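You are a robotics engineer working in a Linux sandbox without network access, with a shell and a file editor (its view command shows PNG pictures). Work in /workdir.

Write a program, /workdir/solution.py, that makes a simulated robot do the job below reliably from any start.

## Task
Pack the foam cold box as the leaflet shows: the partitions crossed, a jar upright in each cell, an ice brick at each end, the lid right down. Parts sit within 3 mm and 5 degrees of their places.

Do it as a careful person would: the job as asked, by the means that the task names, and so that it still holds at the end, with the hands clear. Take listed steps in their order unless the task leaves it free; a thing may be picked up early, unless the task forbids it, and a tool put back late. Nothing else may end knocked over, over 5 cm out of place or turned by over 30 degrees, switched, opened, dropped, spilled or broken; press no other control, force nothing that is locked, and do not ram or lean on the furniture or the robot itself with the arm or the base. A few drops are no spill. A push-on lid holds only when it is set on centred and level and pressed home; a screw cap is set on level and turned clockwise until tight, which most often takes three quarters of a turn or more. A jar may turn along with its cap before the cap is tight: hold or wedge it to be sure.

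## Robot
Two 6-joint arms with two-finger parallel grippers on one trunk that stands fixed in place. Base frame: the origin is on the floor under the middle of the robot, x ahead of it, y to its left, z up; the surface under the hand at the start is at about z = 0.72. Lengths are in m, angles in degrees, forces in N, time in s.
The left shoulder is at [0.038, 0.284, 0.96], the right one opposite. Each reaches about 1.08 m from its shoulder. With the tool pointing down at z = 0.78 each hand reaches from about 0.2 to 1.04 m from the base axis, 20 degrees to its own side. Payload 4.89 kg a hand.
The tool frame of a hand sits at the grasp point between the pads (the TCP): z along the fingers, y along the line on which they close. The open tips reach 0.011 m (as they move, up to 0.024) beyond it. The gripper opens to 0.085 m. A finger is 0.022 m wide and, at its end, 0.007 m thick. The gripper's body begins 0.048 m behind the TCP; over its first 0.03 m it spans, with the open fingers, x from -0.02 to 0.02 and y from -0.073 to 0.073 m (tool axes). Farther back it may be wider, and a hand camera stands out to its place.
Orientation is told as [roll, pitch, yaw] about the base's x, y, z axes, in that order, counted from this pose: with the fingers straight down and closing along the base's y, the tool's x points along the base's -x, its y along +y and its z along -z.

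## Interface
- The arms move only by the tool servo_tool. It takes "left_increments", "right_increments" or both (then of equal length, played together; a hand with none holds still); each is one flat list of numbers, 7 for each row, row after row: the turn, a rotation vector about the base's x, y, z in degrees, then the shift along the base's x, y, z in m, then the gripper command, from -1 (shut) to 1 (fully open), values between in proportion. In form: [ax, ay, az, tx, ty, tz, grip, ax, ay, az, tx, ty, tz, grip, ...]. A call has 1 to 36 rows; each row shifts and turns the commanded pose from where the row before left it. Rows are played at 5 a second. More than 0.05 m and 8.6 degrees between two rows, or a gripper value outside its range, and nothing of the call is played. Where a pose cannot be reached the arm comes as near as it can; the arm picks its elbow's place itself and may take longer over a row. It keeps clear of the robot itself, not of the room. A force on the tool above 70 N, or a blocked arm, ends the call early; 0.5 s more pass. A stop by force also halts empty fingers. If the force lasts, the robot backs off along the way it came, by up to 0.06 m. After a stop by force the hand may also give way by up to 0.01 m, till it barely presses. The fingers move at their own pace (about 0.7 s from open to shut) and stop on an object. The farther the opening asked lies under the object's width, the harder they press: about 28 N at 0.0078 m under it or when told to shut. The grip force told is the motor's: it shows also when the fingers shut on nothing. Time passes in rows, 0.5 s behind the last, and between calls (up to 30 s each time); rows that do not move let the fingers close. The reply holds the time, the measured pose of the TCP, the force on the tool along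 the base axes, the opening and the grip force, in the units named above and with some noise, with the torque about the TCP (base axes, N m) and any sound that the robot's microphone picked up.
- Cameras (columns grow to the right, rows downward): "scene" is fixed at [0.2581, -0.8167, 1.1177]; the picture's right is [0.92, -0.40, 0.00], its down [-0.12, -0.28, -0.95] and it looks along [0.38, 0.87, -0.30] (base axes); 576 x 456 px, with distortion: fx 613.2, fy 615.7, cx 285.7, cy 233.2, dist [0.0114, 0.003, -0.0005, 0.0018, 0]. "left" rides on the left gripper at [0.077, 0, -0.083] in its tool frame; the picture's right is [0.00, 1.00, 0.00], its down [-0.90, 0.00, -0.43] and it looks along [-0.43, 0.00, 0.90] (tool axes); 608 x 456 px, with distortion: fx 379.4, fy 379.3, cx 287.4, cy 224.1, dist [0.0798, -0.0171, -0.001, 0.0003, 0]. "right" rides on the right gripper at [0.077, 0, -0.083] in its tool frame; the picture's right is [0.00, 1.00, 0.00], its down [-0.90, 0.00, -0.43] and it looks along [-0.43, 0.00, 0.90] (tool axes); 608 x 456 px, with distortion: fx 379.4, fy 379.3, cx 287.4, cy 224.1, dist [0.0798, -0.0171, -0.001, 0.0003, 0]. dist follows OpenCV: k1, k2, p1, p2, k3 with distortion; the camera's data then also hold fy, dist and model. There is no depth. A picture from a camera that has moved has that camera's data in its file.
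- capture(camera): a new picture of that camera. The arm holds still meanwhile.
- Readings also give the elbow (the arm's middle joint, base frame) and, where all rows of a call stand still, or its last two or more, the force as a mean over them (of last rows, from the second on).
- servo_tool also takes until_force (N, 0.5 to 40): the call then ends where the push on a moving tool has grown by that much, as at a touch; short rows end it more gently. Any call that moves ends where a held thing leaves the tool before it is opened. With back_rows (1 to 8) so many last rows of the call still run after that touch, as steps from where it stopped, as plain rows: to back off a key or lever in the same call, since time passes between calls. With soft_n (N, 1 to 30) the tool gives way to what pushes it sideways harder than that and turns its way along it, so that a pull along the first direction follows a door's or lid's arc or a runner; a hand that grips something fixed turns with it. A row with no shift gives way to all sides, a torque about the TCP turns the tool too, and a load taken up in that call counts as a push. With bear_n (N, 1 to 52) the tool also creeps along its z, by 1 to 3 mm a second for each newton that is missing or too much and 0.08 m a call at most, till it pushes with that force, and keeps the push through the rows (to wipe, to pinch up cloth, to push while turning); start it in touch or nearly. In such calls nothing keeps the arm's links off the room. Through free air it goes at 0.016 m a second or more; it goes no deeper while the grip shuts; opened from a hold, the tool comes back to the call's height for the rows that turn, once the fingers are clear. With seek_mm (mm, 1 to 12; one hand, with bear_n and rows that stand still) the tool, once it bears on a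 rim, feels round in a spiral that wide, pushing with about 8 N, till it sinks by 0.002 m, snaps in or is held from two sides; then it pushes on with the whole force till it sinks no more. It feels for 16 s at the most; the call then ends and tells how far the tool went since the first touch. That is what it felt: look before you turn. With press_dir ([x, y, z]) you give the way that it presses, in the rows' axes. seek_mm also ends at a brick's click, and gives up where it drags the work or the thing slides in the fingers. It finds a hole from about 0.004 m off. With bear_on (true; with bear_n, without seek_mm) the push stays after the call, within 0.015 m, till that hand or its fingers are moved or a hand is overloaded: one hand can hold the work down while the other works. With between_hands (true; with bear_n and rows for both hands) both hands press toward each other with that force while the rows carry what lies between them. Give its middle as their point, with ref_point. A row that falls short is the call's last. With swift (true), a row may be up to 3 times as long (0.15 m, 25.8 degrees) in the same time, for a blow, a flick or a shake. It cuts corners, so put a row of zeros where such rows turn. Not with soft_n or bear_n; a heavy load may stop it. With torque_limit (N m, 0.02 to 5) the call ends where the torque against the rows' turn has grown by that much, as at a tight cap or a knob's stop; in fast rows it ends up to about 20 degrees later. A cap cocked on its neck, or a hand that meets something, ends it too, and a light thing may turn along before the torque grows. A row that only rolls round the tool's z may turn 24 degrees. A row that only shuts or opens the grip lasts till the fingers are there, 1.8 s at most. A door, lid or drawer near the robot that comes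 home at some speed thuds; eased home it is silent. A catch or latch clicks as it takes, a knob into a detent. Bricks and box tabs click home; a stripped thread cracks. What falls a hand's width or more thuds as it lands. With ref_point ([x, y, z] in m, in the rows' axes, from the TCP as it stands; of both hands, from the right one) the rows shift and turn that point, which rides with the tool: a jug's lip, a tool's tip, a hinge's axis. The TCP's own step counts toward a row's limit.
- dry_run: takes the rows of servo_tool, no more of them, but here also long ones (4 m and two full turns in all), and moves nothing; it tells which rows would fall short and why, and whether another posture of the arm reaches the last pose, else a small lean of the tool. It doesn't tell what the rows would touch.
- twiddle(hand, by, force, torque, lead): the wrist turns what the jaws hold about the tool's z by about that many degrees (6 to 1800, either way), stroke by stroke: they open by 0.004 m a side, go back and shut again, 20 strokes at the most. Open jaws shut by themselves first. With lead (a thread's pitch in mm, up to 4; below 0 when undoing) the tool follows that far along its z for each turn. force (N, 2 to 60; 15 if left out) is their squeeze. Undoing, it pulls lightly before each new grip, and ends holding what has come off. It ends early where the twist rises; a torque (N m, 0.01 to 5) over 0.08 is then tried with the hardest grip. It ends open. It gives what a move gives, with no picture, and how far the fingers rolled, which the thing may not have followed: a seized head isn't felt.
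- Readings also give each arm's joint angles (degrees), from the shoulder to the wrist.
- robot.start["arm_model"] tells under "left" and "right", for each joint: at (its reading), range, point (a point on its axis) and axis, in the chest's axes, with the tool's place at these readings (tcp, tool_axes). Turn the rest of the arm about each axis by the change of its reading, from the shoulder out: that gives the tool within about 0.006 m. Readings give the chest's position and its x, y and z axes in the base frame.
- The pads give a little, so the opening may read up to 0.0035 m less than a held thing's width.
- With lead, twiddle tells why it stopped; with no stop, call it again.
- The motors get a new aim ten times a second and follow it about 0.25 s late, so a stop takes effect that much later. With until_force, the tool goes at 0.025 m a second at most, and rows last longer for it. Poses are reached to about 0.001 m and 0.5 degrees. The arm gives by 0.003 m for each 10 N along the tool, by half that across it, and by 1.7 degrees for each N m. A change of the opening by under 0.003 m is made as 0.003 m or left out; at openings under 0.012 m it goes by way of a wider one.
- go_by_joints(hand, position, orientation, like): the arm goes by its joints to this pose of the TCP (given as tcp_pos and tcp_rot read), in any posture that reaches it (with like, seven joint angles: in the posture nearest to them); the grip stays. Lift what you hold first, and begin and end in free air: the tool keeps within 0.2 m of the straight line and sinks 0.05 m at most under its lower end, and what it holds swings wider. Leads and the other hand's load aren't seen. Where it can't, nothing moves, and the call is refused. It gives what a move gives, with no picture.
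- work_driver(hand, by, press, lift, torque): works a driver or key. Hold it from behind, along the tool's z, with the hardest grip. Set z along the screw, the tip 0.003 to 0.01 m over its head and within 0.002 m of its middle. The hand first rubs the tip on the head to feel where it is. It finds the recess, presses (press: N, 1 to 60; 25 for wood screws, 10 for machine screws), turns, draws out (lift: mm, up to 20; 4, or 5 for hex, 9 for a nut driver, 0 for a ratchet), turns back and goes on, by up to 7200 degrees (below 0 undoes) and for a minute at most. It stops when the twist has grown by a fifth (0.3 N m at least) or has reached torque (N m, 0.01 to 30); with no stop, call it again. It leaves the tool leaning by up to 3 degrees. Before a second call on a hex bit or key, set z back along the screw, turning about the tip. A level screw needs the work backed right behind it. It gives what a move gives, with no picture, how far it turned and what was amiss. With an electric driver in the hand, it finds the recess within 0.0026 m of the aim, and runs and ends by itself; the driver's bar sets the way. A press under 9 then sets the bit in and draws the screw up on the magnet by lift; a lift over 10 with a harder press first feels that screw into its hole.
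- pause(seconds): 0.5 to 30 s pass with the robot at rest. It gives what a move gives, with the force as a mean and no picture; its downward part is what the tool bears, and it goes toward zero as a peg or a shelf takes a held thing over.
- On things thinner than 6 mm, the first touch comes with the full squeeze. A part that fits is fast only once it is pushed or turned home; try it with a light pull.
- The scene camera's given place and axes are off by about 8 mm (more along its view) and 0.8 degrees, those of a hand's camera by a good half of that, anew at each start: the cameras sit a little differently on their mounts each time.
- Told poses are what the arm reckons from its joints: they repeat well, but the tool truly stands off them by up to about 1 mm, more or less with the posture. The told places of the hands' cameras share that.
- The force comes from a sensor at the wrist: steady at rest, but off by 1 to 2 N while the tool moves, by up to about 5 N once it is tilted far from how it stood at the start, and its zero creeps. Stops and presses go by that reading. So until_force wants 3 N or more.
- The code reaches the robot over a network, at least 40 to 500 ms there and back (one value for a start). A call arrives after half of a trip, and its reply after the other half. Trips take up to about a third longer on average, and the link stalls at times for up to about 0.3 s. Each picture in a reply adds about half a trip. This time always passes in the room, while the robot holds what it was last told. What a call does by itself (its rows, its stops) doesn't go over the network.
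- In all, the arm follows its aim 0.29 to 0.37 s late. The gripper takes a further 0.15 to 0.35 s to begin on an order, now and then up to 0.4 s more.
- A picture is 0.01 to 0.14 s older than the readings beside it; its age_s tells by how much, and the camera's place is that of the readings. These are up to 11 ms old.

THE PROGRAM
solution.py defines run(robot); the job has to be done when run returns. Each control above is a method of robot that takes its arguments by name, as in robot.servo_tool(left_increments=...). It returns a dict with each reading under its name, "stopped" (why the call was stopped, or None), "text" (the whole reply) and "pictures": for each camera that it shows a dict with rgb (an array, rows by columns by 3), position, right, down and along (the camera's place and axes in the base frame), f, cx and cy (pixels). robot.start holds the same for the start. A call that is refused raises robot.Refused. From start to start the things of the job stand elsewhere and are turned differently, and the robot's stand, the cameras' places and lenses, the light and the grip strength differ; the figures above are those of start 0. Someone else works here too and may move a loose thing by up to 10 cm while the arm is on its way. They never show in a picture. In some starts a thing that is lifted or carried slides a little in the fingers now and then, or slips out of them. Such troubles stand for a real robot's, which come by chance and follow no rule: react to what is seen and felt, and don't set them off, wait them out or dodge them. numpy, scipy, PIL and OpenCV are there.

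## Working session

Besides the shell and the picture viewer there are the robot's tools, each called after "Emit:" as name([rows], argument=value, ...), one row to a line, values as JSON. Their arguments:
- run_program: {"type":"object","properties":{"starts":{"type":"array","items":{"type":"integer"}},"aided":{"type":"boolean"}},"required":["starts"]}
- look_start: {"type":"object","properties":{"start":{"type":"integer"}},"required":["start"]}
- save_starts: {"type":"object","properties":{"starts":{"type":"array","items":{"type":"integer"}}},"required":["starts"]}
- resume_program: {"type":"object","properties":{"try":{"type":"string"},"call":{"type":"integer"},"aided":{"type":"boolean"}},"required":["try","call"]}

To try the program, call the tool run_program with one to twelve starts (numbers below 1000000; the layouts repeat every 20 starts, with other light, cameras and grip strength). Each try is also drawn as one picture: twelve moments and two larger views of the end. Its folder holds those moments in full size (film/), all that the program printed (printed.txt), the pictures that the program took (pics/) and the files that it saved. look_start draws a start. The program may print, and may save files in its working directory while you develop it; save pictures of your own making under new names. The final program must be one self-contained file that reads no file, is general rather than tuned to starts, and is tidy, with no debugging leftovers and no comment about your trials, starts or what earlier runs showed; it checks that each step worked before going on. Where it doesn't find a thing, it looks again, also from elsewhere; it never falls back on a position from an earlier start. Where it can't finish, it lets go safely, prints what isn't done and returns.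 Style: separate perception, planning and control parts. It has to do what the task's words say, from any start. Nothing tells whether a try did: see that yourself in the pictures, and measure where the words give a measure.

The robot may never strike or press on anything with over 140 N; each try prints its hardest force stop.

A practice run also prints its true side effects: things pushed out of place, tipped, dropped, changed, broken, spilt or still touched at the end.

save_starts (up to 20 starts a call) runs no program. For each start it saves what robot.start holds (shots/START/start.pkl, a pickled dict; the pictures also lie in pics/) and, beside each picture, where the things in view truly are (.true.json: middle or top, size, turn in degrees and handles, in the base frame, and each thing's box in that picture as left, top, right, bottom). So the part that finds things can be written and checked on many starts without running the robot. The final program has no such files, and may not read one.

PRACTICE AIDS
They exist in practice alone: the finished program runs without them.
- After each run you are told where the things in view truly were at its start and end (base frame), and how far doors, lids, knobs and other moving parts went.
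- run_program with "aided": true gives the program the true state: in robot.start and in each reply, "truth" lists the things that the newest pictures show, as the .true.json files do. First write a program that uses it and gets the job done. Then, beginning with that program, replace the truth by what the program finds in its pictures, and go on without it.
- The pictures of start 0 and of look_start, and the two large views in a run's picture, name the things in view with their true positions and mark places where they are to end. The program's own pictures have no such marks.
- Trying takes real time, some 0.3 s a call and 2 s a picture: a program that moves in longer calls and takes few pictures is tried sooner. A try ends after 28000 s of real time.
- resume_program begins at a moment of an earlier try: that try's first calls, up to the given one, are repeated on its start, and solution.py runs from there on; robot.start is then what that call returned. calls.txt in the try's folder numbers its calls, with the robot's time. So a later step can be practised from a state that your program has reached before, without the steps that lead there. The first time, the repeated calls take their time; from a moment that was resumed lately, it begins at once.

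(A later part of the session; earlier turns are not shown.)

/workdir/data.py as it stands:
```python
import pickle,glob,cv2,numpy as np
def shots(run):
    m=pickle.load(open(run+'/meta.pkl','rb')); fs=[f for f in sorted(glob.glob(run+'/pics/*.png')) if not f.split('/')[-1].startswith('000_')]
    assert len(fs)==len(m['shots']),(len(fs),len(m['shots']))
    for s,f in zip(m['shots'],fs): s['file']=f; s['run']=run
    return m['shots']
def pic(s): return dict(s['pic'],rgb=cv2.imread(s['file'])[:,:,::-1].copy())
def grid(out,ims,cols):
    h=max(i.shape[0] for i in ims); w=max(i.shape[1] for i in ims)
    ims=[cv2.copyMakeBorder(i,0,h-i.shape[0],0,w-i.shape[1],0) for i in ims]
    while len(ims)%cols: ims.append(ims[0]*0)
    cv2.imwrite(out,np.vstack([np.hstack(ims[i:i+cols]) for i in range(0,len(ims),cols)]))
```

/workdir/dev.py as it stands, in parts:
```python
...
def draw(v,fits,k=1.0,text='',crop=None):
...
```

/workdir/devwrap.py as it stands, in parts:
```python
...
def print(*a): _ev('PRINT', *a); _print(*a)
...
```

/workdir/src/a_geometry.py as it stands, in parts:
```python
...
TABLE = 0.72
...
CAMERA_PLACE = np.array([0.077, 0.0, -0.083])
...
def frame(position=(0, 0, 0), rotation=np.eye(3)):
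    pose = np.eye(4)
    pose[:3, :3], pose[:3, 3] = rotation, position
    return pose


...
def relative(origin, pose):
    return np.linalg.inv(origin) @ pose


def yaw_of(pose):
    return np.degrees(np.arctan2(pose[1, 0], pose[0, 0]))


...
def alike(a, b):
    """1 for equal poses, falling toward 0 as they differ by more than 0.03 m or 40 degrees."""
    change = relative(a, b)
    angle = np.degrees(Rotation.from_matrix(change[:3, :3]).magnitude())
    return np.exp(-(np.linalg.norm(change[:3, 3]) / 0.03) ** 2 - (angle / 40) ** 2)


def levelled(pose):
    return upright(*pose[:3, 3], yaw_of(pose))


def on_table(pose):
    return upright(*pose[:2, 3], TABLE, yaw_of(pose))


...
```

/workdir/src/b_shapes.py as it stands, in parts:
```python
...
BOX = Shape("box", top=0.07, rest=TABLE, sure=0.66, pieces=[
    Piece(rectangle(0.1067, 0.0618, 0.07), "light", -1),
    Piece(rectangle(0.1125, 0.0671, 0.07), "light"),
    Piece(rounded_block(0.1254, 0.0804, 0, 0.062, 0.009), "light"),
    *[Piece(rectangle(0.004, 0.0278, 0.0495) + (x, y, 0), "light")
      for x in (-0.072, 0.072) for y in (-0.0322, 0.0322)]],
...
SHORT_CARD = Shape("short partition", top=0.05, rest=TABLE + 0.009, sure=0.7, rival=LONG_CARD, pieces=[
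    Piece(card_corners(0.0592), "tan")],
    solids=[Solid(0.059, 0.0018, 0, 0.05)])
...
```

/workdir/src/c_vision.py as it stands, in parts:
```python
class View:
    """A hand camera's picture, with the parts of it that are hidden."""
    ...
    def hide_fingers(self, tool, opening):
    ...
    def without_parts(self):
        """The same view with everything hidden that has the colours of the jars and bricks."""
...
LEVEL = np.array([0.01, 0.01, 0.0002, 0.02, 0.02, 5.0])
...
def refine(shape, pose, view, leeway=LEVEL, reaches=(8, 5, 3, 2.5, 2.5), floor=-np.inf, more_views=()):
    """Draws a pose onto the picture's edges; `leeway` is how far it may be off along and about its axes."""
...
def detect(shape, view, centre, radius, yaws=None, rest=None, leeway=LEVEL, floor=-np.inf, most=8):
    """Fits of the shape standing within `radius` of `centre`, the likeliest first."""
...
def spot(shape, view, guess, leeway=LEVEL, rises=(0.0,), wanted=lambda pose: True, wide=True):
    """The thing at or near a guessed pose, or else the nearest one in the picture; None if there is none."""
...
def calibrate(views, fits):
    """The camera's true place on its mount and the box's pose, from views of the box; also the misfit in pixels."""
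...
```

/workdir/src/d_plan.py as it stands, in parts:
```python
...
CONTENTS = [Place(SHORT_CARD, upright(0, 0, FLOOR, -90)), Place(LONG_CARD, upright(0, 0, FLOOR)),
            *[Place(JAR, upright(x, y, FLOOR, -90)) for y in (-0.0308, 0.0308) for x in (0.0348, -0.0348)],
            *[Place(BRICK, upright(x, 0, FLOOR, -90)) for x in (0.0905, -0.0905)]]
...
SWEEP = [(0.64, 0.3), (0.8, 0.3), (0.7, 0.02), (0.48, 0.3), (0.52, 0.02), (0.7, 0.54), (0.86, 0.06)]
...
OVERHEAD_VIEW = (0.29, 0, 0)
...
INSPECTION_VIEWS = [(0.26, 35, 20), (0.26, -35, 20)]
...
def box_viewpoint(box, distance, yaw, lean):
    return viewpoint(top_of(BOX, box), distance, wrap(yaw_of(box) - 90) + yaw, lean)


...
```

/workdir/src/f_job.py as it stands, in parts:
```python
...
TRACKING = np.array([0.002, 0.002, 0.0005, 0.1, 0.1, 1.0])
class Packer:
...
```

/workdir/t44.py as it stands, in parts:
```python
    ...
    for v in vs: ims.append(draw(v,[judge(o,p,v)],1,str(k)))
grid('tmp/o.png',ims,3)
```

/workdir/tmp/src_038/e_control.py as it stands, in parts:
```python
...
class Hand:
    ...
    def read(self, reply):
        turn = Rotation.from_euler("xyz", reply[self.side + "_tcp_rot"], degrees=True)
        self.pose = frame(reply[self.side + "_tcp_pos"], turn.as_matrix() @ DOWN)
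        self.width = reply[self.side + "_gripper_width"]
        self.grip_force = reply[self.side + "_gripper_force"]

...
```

Emit:
run_program(starts=[100,101,102,103,104,105,106,107,108,109,110,111], aided=false)

```text
start 100: the program ran to its end; ended at 528 s after 265 calls; force stops 0; side effects: none; picture: runs/038_start100/film.png
truly, at the start (base frame, m): foam cold box middle [0.659, -0.045, 0.755], turned -90.0 degrees; short partition middle [0.528, 0.301, 0.754], turned -93.0 degrees; long partition middle [0.58, 0.298, 0.754], turned -93.0 degrees; crab roe jar middle [0.607, -0.247, 0.76], turned -85.0 degrees; crab roe jar middle [0.614, -0.331, 0.76], turned -85.0 degrees; crab roe jar middle [0.525, -0.254, 0.76], turned -85.0 degrees; crab roe jar middle [0.532, -0.338, 0.76], turned -85.0 degrees; blue ice brick middle [0.717, -0.24, 0.759], turned -85.0 degrees; blue ice brick middle [0.723, -0.32, 0.759], turned -85.0 degrees; foam lid middle [0.706, 0.29, 0.759], turned -93.0 degrees; jar tray middle [0.635, -0.287, 0.727], turned -85.0 degrees; red tape gun middle [0.654, -0.486, 0.749], turned 2.0 degrees; partition rack middle [0.648, 0.293, 0.732], turned -93.0 degrees; new waybill label middle [0.595, -0.615, 0.795], turned -90.0 degrees; label feeder middle [0.621, -0.615, 0.757], turned -90.0 degrees
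truly, at the end (base frame, m): foam cold box middle [0.66, -0.044, 0.755], turned -90.0 degrees; foam lid middle [0.66, -0.045, 0.812], turned -90.0 degrees; new waybill label middle [0.595, -0.615, 0.795], turned -90.0 degrees; red tape gun middle [0.654, -0.486, 0.749], turned 2.0 degrees; label feeder middle [0.621, -0.615, 0.757], turned -90.0 degrees; jar tray middle [0.635, -0.287, 0.727], turned -85.0 degrees; partition rack middle [0.648, 0.293, 0.732], turned -93.0 degrees
Done: the box is packed and the lid is right down.

start 101: the program ran to its end; ended at 493 s after 272 calls; force stops 0; side effects: none; picture: runs/038_start101/film.png
truly, at the start (base frame, m): foam cold box middle [0.7, -0.04, 0.755], turned -90.0 degrees; short partition middle [0.586, 0.291, 0.754], turned -89.0 degrees; long partition middle [0.638, 0.292, 0.754], turned -89.0 degrees; crab roe jar middle [0.66, -0.248, 0.76], turned -96.0 degrees; crab roe jar middle [0.651, -0.332, 0.76], turned -96.0 degrees; crab roe jar middle [0.578, -0.24, 0.76], turned -96.0 degrees; crab roe jar middle [0.569, -0.323, 0.76], turned -96.0 degrees; blue ice brick middle [0.769, -0.262, 0.759], turned -96.0 degrees; blue ice brick middle [0.76, -0.342, 0.759], turned -96.0 degrees; foam lid middle [0.764, 0.295, 0.759], turned -89.0 degrees; red tape gun middle [0.704, -0.486, 0.749], turned 2.0 degrees; new waybill label middle [0.645, -0.615, 0.795], turned -90.0 degrees; jar tray middle [0.68, -0.293, 0.727], turned -96.0 degrees; label feeder middle [0.671, -0.615, 0.757], turned -90.0 degrees; partition rack middle [0.706, 0.294, 0.732], turned -89.0 degrees
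truly, at the end (base frame, m): foam cold box middle [0.7, -0.041, 0.755], turned -90.0 degrees; foam lid middle [0.7, -0.041, 0.812], turned -90.0 degrees; new waybill label middle [0.645, -0.615, 0.795], turned -90.0 degrees; red tape gun middle [0.704, -0.486, 0.749], turned 2.0 degrees; label feeder middle [0.671, -0.615, 0.757], turned -90.0 degrees; jar tray middle [0.68, -0.293, 0.727], turned -96.0 degrees; partition rack middle [0.705, 0.294, 0.732], turned -89.0 degrees
Done: the box is packed and the lid is right down.

start 102: the program ran to its end; ended at 500 s after 269 calls; force stops 0; side effects: none; picture: runs/038_start102/film.png
truly, at the start (base frame, m): foam cold box middle [0.742, -0.091, 0.755], turned -91.0 degrees; short partition middle [0.629, 0.255, 0.754], turned -91.0 degrees; long partition middle [0.681, 0.253, 0.754], turned -91.0 degrees; crab roe jar middle [0.725, -0.301, 0.76], turned -84.0 degrees; crab roe jar middle [0.733, -0.385, 0.76], turned -84.0 degrees; crab roe jar middle [0.643, -0.309, 0.76], turned -84.0 degrees; crab roe jar middle [0.652, -0.393, 0.76], turned -84.0 degrees; blue ice brick middle [0.834, -0.292, 0.759], turned -84.0 degrees; blue ice brick middle [0.842, -0.371, 0.759], turned -84.0 degrees; foam lid middle [0.807, 0.251, 0.759], turned -91.0 degrees; partition rack middle [0.749, 0.252, 0.732], turned -91.0 degrees; new waybill label middle [0.695, -0.665, 0.795], turned -90.0 degrees
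truly, at the end (base frame, m): foam cold box middle [0.742, -0.092, 0.755], turned -90.0 degrees; foam lid middle [0.742, -0.093, 0.812], turned -90.0 degrees; new waybill label middle [0.695, -0.665, 0.795], turned -90.0 degrees
Done: the box is packed and the lid is right down.

start 103: the program ran to its end; ended at 567 s after 270 calls; force stops 0; side effects: none; picture: runs/038_start103/film.png
truly, at the start (base frame, m): foam cold box middle [0.75, 0.06, 0.755], turned -90.0 degrees; short partition middle [0.627, 0.384, 0.754], turned -91.0 degrees; long partition middle [0.679, 0.384, 0.754], turned -91.0 degrees; crab roe jar middle [0.702, -0.144, 0.76], turned -94.0 degrees; crab roe jar middle [0.696, -0.228, 0.76], turned -94.0 degrees; crab roe jar middle [0.62, -0.139, 0.76], turned -94.0 degrees; crab roe jar middle [0.614, -0.223, 0.76], turned -94.0 degrees; blue ice brick middle [0.811, -0.154, 0.759], turned -94.0 degrees; blue ice brick middle [0.806, -0.233, 0.759], turned -94.0 degrees; foam lid middle [0.841, 0.387, 0.759], turned 164.0 degrees; new waybill label middle [0.695, -0.515, 0.795], turned -90.0 degrees; jar tray middle [0.724, -0.188, 0.727], turned -94.0 degrees; red tape gun middle [0.754, -0.386, 0.749], turned 2.0 degrees; partition rack middle [0.747, 0.382, 0.732], turned -91.0 degrees; label feeder middle [0.721, -0.515, 0.757], turned -90.0 degrees
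truly, at the end (base frame, m): foam cold box middle [0.751, 0.059, 0.755], turned -90.0 degrees; foam lid middle [0.752, 0.059, 0.812], turned 90.0 degrees; new waybill label middle [0.695, -0.515, 0.795], turned -90.0 degrees; label feeder middle [0.721, -0.515, 0.757], turned -90.0 degrees; partition rack middle [0.746, 0.382, 0.732], turned -91.0 degrees; red tape gun middle [0.754, -0.386, 0.749], turned 2.0 degrees
Done: the box is packed and the lid is right down.

start 104: the program ran to its end; ended at 556 s after 284 calls; force stops 0; side effects: none; picture: runs/038_start104/film.png
truly, at the start (base frame, m): foam cold box middle [0.757, 0.059, 0.755], turned -83.0 degrees; short partition middle [0.607, 0.386, 0.754], turned -90.0 degrees; long partition middle [0.659, 0.387, 0.754], turned -90.0 degrees; crab roe jar middle [0.712, -0.159, 0.76], turned -83.0 degrees; crab roe jar middle [0.722, -0.243, 0.76], turned -83.0 degrees; crab roe jar middle [0.631, -0.169, 0.76], turned -83.0 degrees; crab roe jar middle [0.64, -0.252, 0.76], turned -83.0 degrees; blue ice brick middle [0.822, -0.149, 0.759], turned -83.0 degrees; blue ice brick middle [0.831, -0.228, 0.759], turned -83.0 degrees; foam lid middle [0.821, 0.423, 0.759], turned -37.0 degrees; new waybill label middle [0.695, -0.515, 0.795], turned -90.0 degrees; red tape gun middle [0.753, -0.386, 0.749], turned 2.0 degrees; label feeder middle [0.721, -0.515, 0.757], turned -90.0 degrees; jar tray middle [0.742, -0.198, 0.727], turned -83.0 degrees; partition rack middle [0.727, 0.387, 0.732], turned -90.0 degrees
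truly, at the end (base frame, m): foam cold box middle [0.757, 0.06, 0.755], turned -83.0 degrees; foam lid middle [0.757, 0.059, 0.812], turned -83.0 degrees; new waybill label middle [0.695, -0.515, 0.795], turned -90.0 degrees; label feeder middle [0.721, -0.515, 0.757], turned -90.0 degrees; partition rack middle [0.727, 0.387, 0.732], turned -90.0 degrees; red tape gun middle [0.753, -0.386, 0.749], turned 2.0 degrees
Done: the box is packed and the lid is right down.

start 105: the program ran to its end; ended at 561 s after 288 calls; force stops 0; side effects: none; picture: runs/038_start105/film.png
truly, at the start (base frame, m): foam cold box middle [0.74, 0.009, 0.755], turned -122.0 degrees; short partition middle [0.639, 0.331, 0.754], turned -87.0 degrees; long partition middle [0.691, 0.333, 0.754], turned -87.0 degrees; crab roe jar middle [0.697, -0.215, 0.76], turned -87.0 degrees; crab roe jar middle [0.701, -0.299, 0.76], turned -87.0 degrees; crab roe jar middle [0.615, -0.219, 0.76], turned -87.0 degrees; crab roe jar middle [0.619, -0.303, 0.76], turned -87.0 degrees; blue ice brick middle [0.807, -0.212, 0.759], turned -87.0 degrees; blue ice brick middle [0.811, -0.291, 0.759], turned -87.0 degrees; foam lid middle [0.8, 0.374, 0.759], turned -95.0 degrees; jar tray middle [0.724, -0.256, 0.727], turned -87.0 degrees; partition rack middle [0.759, 0.337, 0.732], turned -87.0 degrees; red tape gun middle [0.753, -0.436, 0.749], turned 2.0 degrees; new waybill label middle [0.695, -0.565, 0.795], turned -90.0 degrees; label feeder middle [0.721, -0.565, 0.757], turned -90.0 degrees
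truly, at the end (base frame, m): foam cold box middle [0.741, 0.009, 0.755], turned -122.0 degrees; foam lid middle [0.741, 0.01, 0.812], turned -122.0 degrees; new waybill label middle [0.695, -0.565, 0.795], turned -90.0 degrees; label feeder middle [0.721, -0.565, 0.757], turned -90.0 degrees; red tape gun middle [0.753, -0.436, 0.749], turned 2.0 degrees
Setback: the short partition slipped out of the fingers.
Done: the box is packed and the lid is right down.

start 106: the program ran to its end; ended at 419 s after 148 calls; force stops 0; side effects: none; picture: runs/038_start106/film.png
truly, at the start (base frame, m): foam cold box middle [0.7, 0.101, 0.755], turned -90.0 degrees; short partition middle [0.552, 0.43, 0.754], turned -88.0 degrees; long partition middle [0.604, 0.431, 0.754], turned -88.0 degrees; crab roe jar middle [0.696, -0.115, 0.76], turned -89.0 degrees; crab roe jar middle [0.698, -0.199, 0.76], turned -89.0 degrees; crab roe jar middle [0.614, -0.117, 0.76], turned -89.0 degrees; crab roe jar middle [0.616, -0.201, 0.76], turned -89.0 degrees; blue ice brick middle [0.806, -0.114, 0.759], turned -89.0 degrees; blue ice brick middle [0.808, -0.194, 0.759], turned -89.0 degrees; foam lid middle [0.73, 0.435, 0.759], turned -88.0 degrees; new waybill label middle [0.645, -0.465, 0.795], turned -90.0 degrees; red tape gun middle [0.703, -0.336, 0.749], turned 2.0 degrees; label feeder middle [0.671, -0.465, 0.757], turned -90.0 degrees; partition rack middle [0.672, 0.434, 0.732], turned -88.0 degrees; jar tray middle [0.722, -0.156, 0.727], turned -89.0 degrees
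truly, at the end (base frame, m): foam cold box middle [0.7, 0.101, 0.755], turned -90.0 degrees; short partition middle [0.7, 0.101, 0.759], turned 180.0 degrees; long partition middle [0.7, 0.1, 0.759], turned -90.0 degrees; crab roe jar middle [0.696, -0.115, 0.76], turned -89.0 degrees; crab roe jar middle [0.698, -0.199, 0.76], turned -89.0 degrees; crab roe jar middle [0.614, -0.117, 0.76], turned -89.0 degrees; crab roe jar middle [0.616, -0.201, 0.76], turned -89.0 degrees; blue ice brick middle [0.806, -0.114, 0.759], turned -89.0 degrees; blue ice brick middle [0.808, -0.194, 0.759], turned -89.0 degrees; foam lid middle [0.73, 0.435, 0.759], turned -88.0 degrees; new waybill label middle [0.645, -0.465, 0.795], turned -90.0 degrees; label feeder middle [0.671, -0.465, 0.757], turned -90.0 degrees; partition rack middle [0.672, 0.434, 0.732], turned -88.0 degrees; red tape gun middle [0.703, -0.336, 0.749], turned 2.0 degrees
Setback: no short partition is to be seen within reach.
Setback: no short partition is to be seen within reach.
Not in place: short partition, jar, jar, jar, jar, ice brick, ice brick, lid.

start 107: the program ran to its end; ended at 500 s after 269 calls; force stops 0; side effects: none; picture: runs/038_start107/film.png
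truly, at the start (base frame, m): foam cold box middle [0.72, 0.003, 0.755], turned -81.0 degrees; short partition middle [0.622, 0.342, 0.754], turned -92.0 degrees; long partition middle [0.674, 0.34, 0.754], turned -92.0 degrees; crab roe jar middle [0.731, -0.215, 0.76], turned -90.0 degrees; crab roe jar middle [0.731, -0.299, 0.76], turned -90.0 degrees; crab roe jar middle [0.649, -0.215, 0.76], turned -90.0 degrees; crab roe jar middle [0.649, -0.299, 0.76], turned -90.0 degrees; blue ice brick middle [0.841, -0.218, 0.759], turned -90.0 degrees; blue ice brick middle [0.841, -0.298, 0.759], turned -90.0 degrees; foam lid middle [0.8, 0.335, 0.759], turned -92.0 degrees; red tape gun middle [0.753, -0.436, 0.749], turned 2.0 degrees; new waybill label middle [0.695, -0.565, 0.795], turned -90.0 degrees; jar tray middle [0.756, -0.258, 0.727], turned -90.0 degrees; label feeder middle [0.721, -0.565, 0.757], turned -90.0 degrees; partition rack middle [0.742, 0.338, 0.732], turned -92.0 degrees
truly, at the end (base frame, m): foam cold box middle [0.719, 0.003, 0.755], turned -81.0 degrees; foam lid middle [0.719, 0.002, 0.812], turned -81.0 degrees; new waybill label middle [0.695, -0.565, 0.795], turned -90.0 degrees; label feeder middle [0.721, -0.565, 0.757], turned -90.0 degrees; partition rack middle [0.741, 0.338, 0.732], turned -92.0 degrees; red tape gun middle [0.753, -0.436, 0.749], turned 2.0 degrees
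Done: the box is packed and the lid is right down.

start 108: the program ran to its end; ended at 608 s after 273 calls; force stops 0; side effects: none; picture: runs/038_start108/film.png
truly, at the start (base frame, m): foam cold box middle [0.724, -0.045, 0.755], turned -89.0 degrees; short partition middle [0.604, 0.292, 0.754], turned -91.0 degrees; long partition middle [0.656, 0.292, 0.754], turned -91.0 degrees; crab roe jar middle [0.662, -0.249, 0.76], turned -94.0 degrees; crab roe jar middle [0.657, -0.332, 0.76], turned -94.0 degrees; crab roe jar middle [0.581, -0.243, 0.76], turned -94.0 degrees; crab roe jar middle [0.575, -0.327, 0.76], turned -94.0 degrees; blue ice brick middle [0.772, -0.258, 0.759], turned -94.0 degrees; blue ice brick middle [0.767, -0.338, 0.759], turned -94.0 degrees; foam lid middle [0.824, 0.328, 0.758], turned 86.0 degrees; new waybill label middle [0.645, -0.615, 0.795], turned -90.0 degrees; jar tray middle [0.684, -0.292, 0.727], turned -94.0 degrees; red tape gun middle [0.704, -0.486, 0.749], turned 2.0 degrees; partition rack middle [0.724, 0.291, 0.732], turned -91.0 degrees; label feeder middle [0.671, -0.615, 0.757], turned -90.0 degrees
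truly, at the end (base frame, m): foam cold box middle [0.723, -0.045, 0.755], turned -89.0 degrees; foam lid middle [0.724, -0.045, 0.812], turned 91.0 degrees; new waybill label middle [0.645, -0.615, 0.795], turned -90.0 degrees; red tape gun middle [0.704, -0.486, 0.749], turned 2.0 degrees; label feeder middle [0.671, -0.615, 0.757], turned -90.0 degrees; jar tray middle [0.684, -0.292, 0.727], turned -94.0 degrees; partition rack middle [0.723, 0.291, 0.732], turned -91.0 degrees
Done: the box is packed and the lid is right down.

start 109: the program ran to its end; ended at 516 s after 286 calls; force stops 0; side effects: none; picture: runs/038_start109/film.png
truly, at the start (base frame, m): foam cold box middle [0.78, 0.05, 0.755], turned -79.0 degrees; short partition middle [0.655, 0.409, 0.754], turned -92.0 degrees; long partition middle [0.707, 0.408, 0.754], turned -92.0 degrees; crab roe jar middle [0.716, -0.16, 0.76], turned -89.0 degrees; crab roe jar middle [0.717, -0.244, 0.76], turned -89.0 degrees; crab roe jar middle [0.634, -0.161, 0.76], turned -89.0 degrees; crab roe jar middle [0.635, -0.245, 0.76], turned -89.0 degrees; blue ice brick middle [0.826, -0.161, 0.759], turned -89.0 degrees; blue ice brick middle [0.827, -0.241, 0.759], turned -89.0 degrees; foam lid middle [0.872, 0.418, 0.759], turned -25.0 degrees; new waybill label middle [0.695, -0.515, 0.795], turned -90.0 degrees; red tape gun middle [0.753, -0.386, 0.749], turned 2.0 degrees; jar tray middle [0.742, -0.202, 0.727], turned -89.0 degrees; label feeder middle [0.721, -0.515, 0.757], turned -90.0 degrees
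truly, at the end (base frame, m): foam cold box middle [0.781, 0.05, 0.755], turned -78.0 degrees; foam lid middle [0.78, 0.05, 0.812], turned -78.0 degrees; new waybill label middle [0.695, -0.515, 0.795], turned -90.0 degrees; label feeder middle [0.721, -0.515, 0.757], turned -90.0 degrees; red tape gun middle [0.753, -0.386, 0.749], turned 2.0 degrees
Setback: the jar slipped out of the fingers.
Done: the box is packed and the lid is right down.

start 110: the program ran to its end; ended at 533 s after 267 calls; force stops 0; side effects: none; picture: runs/038_start110/film.png
truly, at the start (base frame, m): foam cold box middle [0.682, -0.051, 0.755], turned -99.0 degrees; short partition middle [0.58, 0.307, 0.754], turned -90.0 degrees; long partition middle [0.632, 0.307, 0.754], turned -90.0 degrees; crab roe jar middle [0.678, -0.257, 0.76], turned -88.0 degrees; crab roe jar middle [0.681, -0.341, 0.76], turned -88.0 degrees; crab roe jar middle [0.596, -0.259, 0.76], turned -88.0 degrees; crab roe jar middle [0.599, -0.343, 0.76], turned -88.0 degrees; blue ice brick middle [0.788, -0.255, 0.759], turned -88.0 degrees; blue ice brick middle [0.791, -0.335, 0.759], turned -88.0 degrees; foam lid middle [0.758, 0.308, 0.759], turned -90.0 degrees; partition rack middle [0.7, 0.307, 0.732], turned -90.0 degrees; new waybill label middle [0.645, -0.615, 0.795], turned -90.0 degrees; red tape gun middle [0.703, -0.486, 0.749], turned 2.0 degrees; jar tray middle [0.705, -0.298, 0.727], turned -88.0 degrees; label feeder middle [0.671, -0.615, 0.757], turned -90.0 degrees
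truly, at the end (base frame, m): foam cold box middle [0.682, -0.05, 0.755], turned -99.0 degrees; foam lid middle [0.683, -0.051, 0.812], turned -99.0 degrees; new waybill label middle [0.645, -0.615, 0.795], turned -90.0 degrees; red tape gun middle [0.703, -0.486, 0.749], turned 2.0 degrees; label feeder middle [0.671, -0.615, 0.757], turned -90.0 degrees; partition rack middle [0.7, 0.307, 0.732], turned -90.0 degrees; jar tray middle [0.705, -0.298, 0.727], turned -88.0 degrees
Done: the box is packed and the lid is right down.

start 111: the program ran to its end; ended at 550 s after 266 calls; force stops 0; side effects: none; picture: runs/038_start111/film.png
truly, at the start (base frame, m): foam cold box middle [0.735, -0.045, 0.755], turned -87.0 degrees; short partition middle [0.57, 0.312, 0.754], turned -94.0 degrees; long partition middle [0.622, 0.308, 0.754], turned -94.0 degrees; crab roe jar middle [0.648, -0.247, 0.76], turned -87.0 degrees; crab roe jar middle [0.652, -0.331, 0.76], turned -87.0 degrees; crab roe jar middle [0.566, -0.251, 0.76], turned -87.0 degrees; crab roe jar middle [0.57, -0.335, 0.76], turned -87.0 degrees; blue ice brick middle [0.758, -0.244, 0.759], turned -87.0 degrees; blue ice brick middle [0.761, -0.324, 0.759], turned -87.0 degrees; foam lid middle [0.783, 0.288, 0.759], turned 89.0 degrees; red tape gun middle [0.703, -0.486, 0.749], turned 2.0 degrees; jar tray middle [0.675, -0.288, 0.727], turned -87.0 degrees; partition rack middle [0.69, 0.302, 0.732], turned -94.0 degrees; new waybill label middle [0.645, -0.615, 0.795], turned -90.0 degrees; label feeder middle [0.671, -0.615, 0.757], turned -90.0 degrees; cold box leaflet middle [1.016, -0.128, 0.853], turned -88.0 degrees
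truly, at the end (base frame, m): foam cold box middle [0.737, -0.045, 0.755], turned -87.0 degrees; foam lid middle [0.737, -0.045, 0.812], turned 93.0 degrees; new waybill label middle [0.645, -0.615, 0.795], turned -90.0 degrees; red tape gun middle [0.703, -0.486, 0.749], turned 2.0 degrees; label feeder middle [0.671, -0.615, 0.757], turned -90.0 degrees; jar tray middle [0.675, -0.288, 0.727], turned -87.0 degrees; partition rack middle [0.691, 0.302, 0.732], turned -94.0 degrees
Done: the box is packed and the lid is right down.
```

```bash
cd /workdir && ls runs/038_start106/pics | grep png | tr '\n' ' '; head -c 1500 runs/038_start106/calls.txt; python3 - <<'EOF'
from data import *
fs=[f for f in sorted(glob.glob('runs/038_start106/pics/*.png')) if '/000_' not in f]
ims=[]
for i,f in enumerate(fs[:36]):
    im=cv2.resize(cv2.imread(f),None,fx=.5,fy=.5,interpolation=cv2.INTER_AREA); cv2.putText(im,'%d %s'%(i,f.split('/')[-1][:5]),(3,14),0,.5,(0,255,255)); ims.append(im)
grid('tmp/o.png',ims,6)
EOF
```

```text
000_left.png 000_right.png 000_scene.png 004_right.png 007_right.png 009_right.png 012_right.png 014_right.png 017_right.png 021_left.png 024_left.png 027_left.png 029_left.png 032_left.png 034_left.png 037_left.png 039_left.png 042_left.png 045_left.png 050_left.png 058_left.png 065_left.png 068_left.png 070_left.png 074_left.png 079_left.png 086_left.png 094_left.png 096_left.png 098_left.png 101_left.png 103_left.png 106_left.png 108_left.png 111_left.png 113_left.png 117_right.png 119_right.png 123_left.png 127_right.png 130_right.png 132_right.png 135_right.png 138_right.png 141_right.png 143_right.png 145_right.png 149_left.png 151_left.png 153_left.png 156_left.png 158_left.png 160_left.png 164_right.png 166_right.png 170_left.png 173_right.png 176_right.png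 178_right.png 180_right.png 182_right.png 1 3.1 s servo_tool
2 6.3 s servo_tool
3 6.5 s capture
4 17.3 s servo_tool
5 17.5 s capture
6 22.0 s servo_tool
7 22.1 s capture
8 28.4 s servo_tool
9 28.6 s capture
10 32.5 s servo_tool
11 32.7 s capture
12 35.2 s servo_tool
13 35.4 s capture
14 41.2 s servo_tool
15 45.4 s servo_tool
16 45.6 s capture
17 50.0 s servo_tool
18 50.2 s capture
19 56.7 s servo_tool
20 56.9 s capture
21 60.8 s servo_tool
22 61.0 s capture
23 63.5 s servo_tool
24 63.7 s capture
25 66.3 s servo_tool
26 66.5 s capture
27 69.3 s servo_tool
28 69.5 s capture
29 73.4 s servo_tool
30 73.5 s capture
31 76.8 s servo_tool
32 77.0 s capture
33 84.3 s servo_tool
34 84.5 s capture
35 84.8 s dry_run
36 89.2 s servo_tool
37 90.8 s servo_tool
38 91.0 s capture
39 92.3 s servo_tool
40 94.7 s servo_tool
41 96.7 s servo_tool
42 98.5 s servo_tool
43 103.2 s servo_tool
44 103.4 s capture
45 104.8 s servo_tool
46 109.7 s servo_tool
47 111.6 s servo_tool
48 113.5 s servo_tool
49 115.2 s servo_tool
50 115.4 s capture
51 118.3 s servo_tool
52 118.5 s capture
53 122.3 s servo_tool
54 122.5 s capture
55 126.4 s servo_tool
56 127.6 s servo_tool
57 127.8 s capture
58 128.1 s dry_run
59 132.5 s servo_tool
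60 134.1 s servo_tool
61 134.2 s capture
62 135.6 s servo_tool
63 138.2 s servo_tool
64 140.2 s servo_tool
65 142.0 s servo_tool
66 145.6 s servo_tool
67 145.7 s capture
68 147.2 s servo_tool
69 151.9 s servo_tool
70 153.7 s servo_tool
71 155.5 s servo_tool
72 159.9 s servo_tool
73 160.1 s capture
74 162.9 s servo_tool
75 163.
```

View /workdir/tmp/o.png

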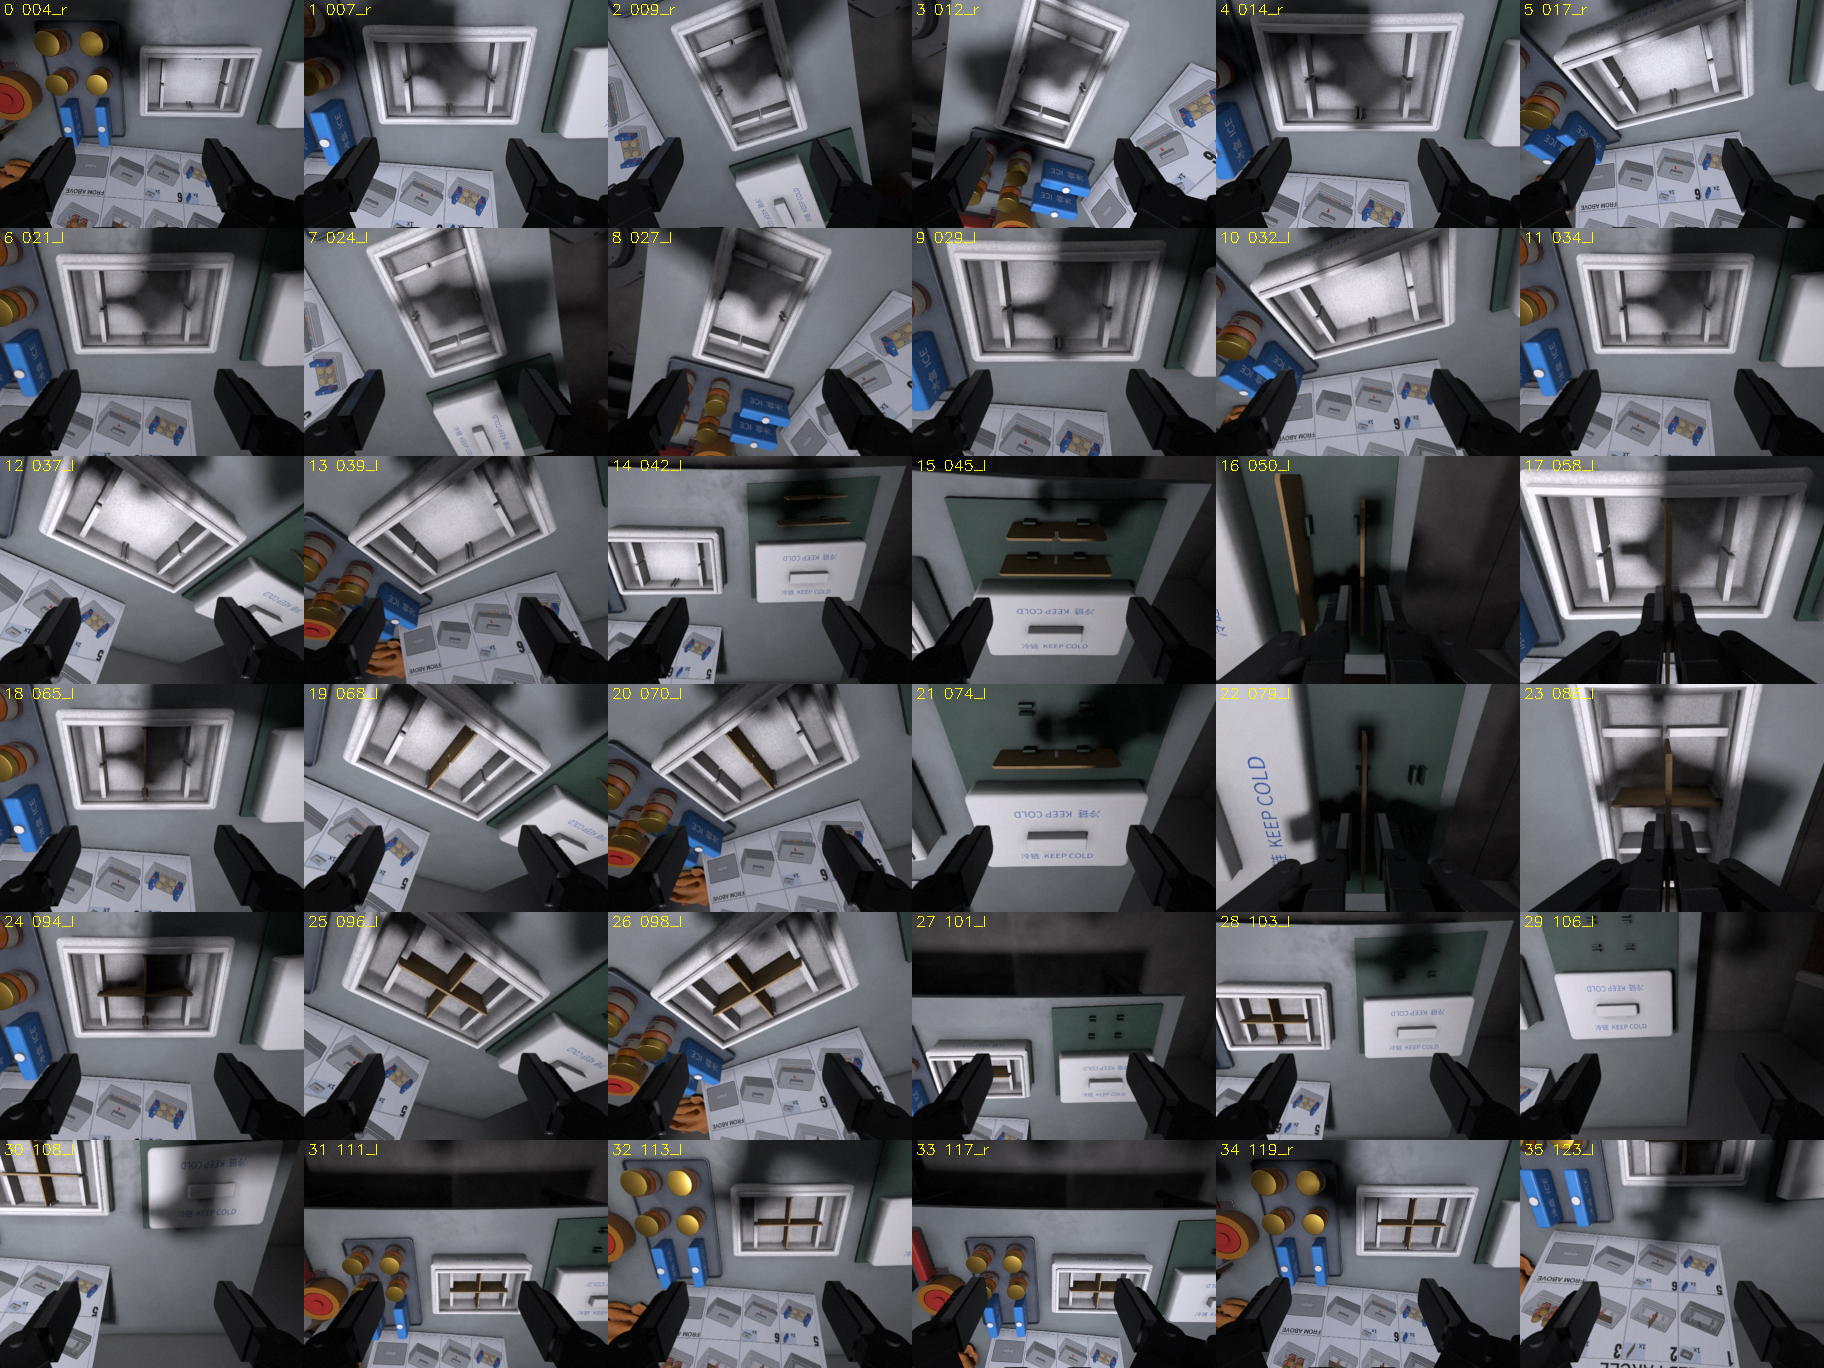

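```bash
cd /workdir && cat > replay.py <<'EOF'
import glob,json,sys
exec(''.join(open(f).read() for f in sorted(glob.glob('/workdir/src/[a-f]_*.py'))))
from data import grid
from dev import draw
CAM=frame(CAMERA_PLACE,Rotation.from_matrix(np.array([[0,1,0],[-.9043,0,-.4269],[-.4269,0,.9043]]).T).as_matrix())
def load(f,mount=np.eye(4),w=.085):
    v=View(dict(json.load(open(f[:-3]+'json')),rgb=cv2.imread(f)[:,:,::-1].copy()),mount); v.tool=v.told@np.linalg.inv(CAM); v.hide_fingers(v.tool,w); v.file=f; return v
def tool_of(f):
    j=json.load(open(f[:-3]+'json')); return frame(j['position'],np.array([j['right'],j['down'],j['along']]).T)@np.linalg.inv(CAM)
class FakeHand:
    def __init__(s,side,fs): s.side=side; s.outward=1 if side=='left' else -1; s.fs=[f for f in fs if side in f]; s.it=iter(s.fs); s.calibrated=False; s.mount=np.eye(4)
    def look_from(s,tool): return load(next(s.it),s.mount)
def setup(run):
    fs=[f for f in sorted(glob.glob(run+'/pics/*.png'),key=lambda f:int(f.split('/')[-1].split('_')[0])) if '/000_' not in f]
    p=Packer.__new__(Packer); p.hands=[FakeHand('left',fs),FakeHand('right',fs)]; p.box=None; p.packed={}
    p.sweep=[(h,np.array([x,y*h.outward,TABLE+.06])) for x,y in SWEEP for h in p.hands]
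    for h in p.hands[::-1]: p.calibrate(h)
    return p,fs
def triplets(p,fs):
    for i in range(10,len(fs)-2):
        t=[tool_of(f) for f in fs[i:i+3]]
        if all(alike(a,box_viewpoint(p.box,*s))>.9 for a,s in zip(t,[OVERHEAD_VIEW,*INSPECTION_VIEWS])):
            h=p.hands['right' in fs[i]]; out=[]
            for f in fs[i:i+3]:
                v=load(f,h.mount); fit=spot(BOX,v.without_parts(),p.box,LEVEL if not out else TRACKING,wide=False)
                if fit: out.append((v,levelled(fit.pose)))
                if fit and f==fs[i]: p.box=on_table(fit.pose)
            yield i,out
EOF
cat > t46.py <<'EOF'
from replay import *
p,fs=setup('runs/038_start106'); ims=[]
for i,views in triplets(p,fs):
    for place in CONTENTS[:2]:
        out=[]
        for v,box in views:
            shape,pose=place.shape,box@place.pose
            floor = pose[2, 3] + shape.top - 0.006; leeway = (0.003, 0.003, 0.0002, 0.02, 0.02, 2.0)
            fits = detect(shape, v, pose[:3, 3], 0.012, [yaw_of(pose)], pose[2, 3], leeway, floor, most=1)+[refine(shape, pose, v, leeway, (5, 3, 2.5, 2.5), floor)]
            out.append(' '.join('s%.2f%s'%(f.support,(relative(pose,f.pose)[:2,3]*1000).round(1)) for f in fits))
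            if i>20 and shape is SHORT_CARD: ims.append(draw(v,fits[-1:],2,'',(150,0,450,230)))
        print(i,shape.name,' | '.join(out))
grid('tmp/o.png',ims,3)
EOF
python3 t46.py
```

```text
11 short partition s0.00[0. 0.] | s0.00[0. 0.] | s0.00[-0.  0.]
11 long partition s0.00[0. 0.] | s0.00[0. 0.] | s0.00[0. 0.]
18 short partition s1.00[-0.5  0.4] s1.00[-0.5  0.4] | s0.90[-0.1 -0.9] s0.90[-0.1 -0.8] | s0.94[1.3 0.3] s0.90[0.3 0.3]
18 long partition s0.00[0. 0.] | s0.00[ 0. -0.] | s0.00[-0.  0.]
24 short partition s0.90[1.8 0.4] s0.93[0.  0.4] | s0.77[ 2.9 -0.9] s0.74[ 0.  -0.8] | s0.87[1.8 3.7] s0.74[0.2 0.1]
24 long partition s0.75[-0.9  1. ] s0.75[-0.9  1. ] | s0.83[-1.6  0.2] s0.83[-0.8  0.2] | s0.74[-1.6  0.4] s0.74[-0.5  0.3]
41 short partition s0.71[0.  0.4] s0.71[0.  0.4] | s0.77[ 1.9 -1. ] s0.71[-0.1 -1. ] | s0.87[-0.2  3.2] s0.74[ 0.  -0.2]
41 long partition s0.79[-2.1  0.8] s0.77[0.  0.8] | s0.88[-0.9  0.1] s0.88[-0.9  0.1] | s0.76[-0.6  0.3] s0.76[-0.5  0.3]
```

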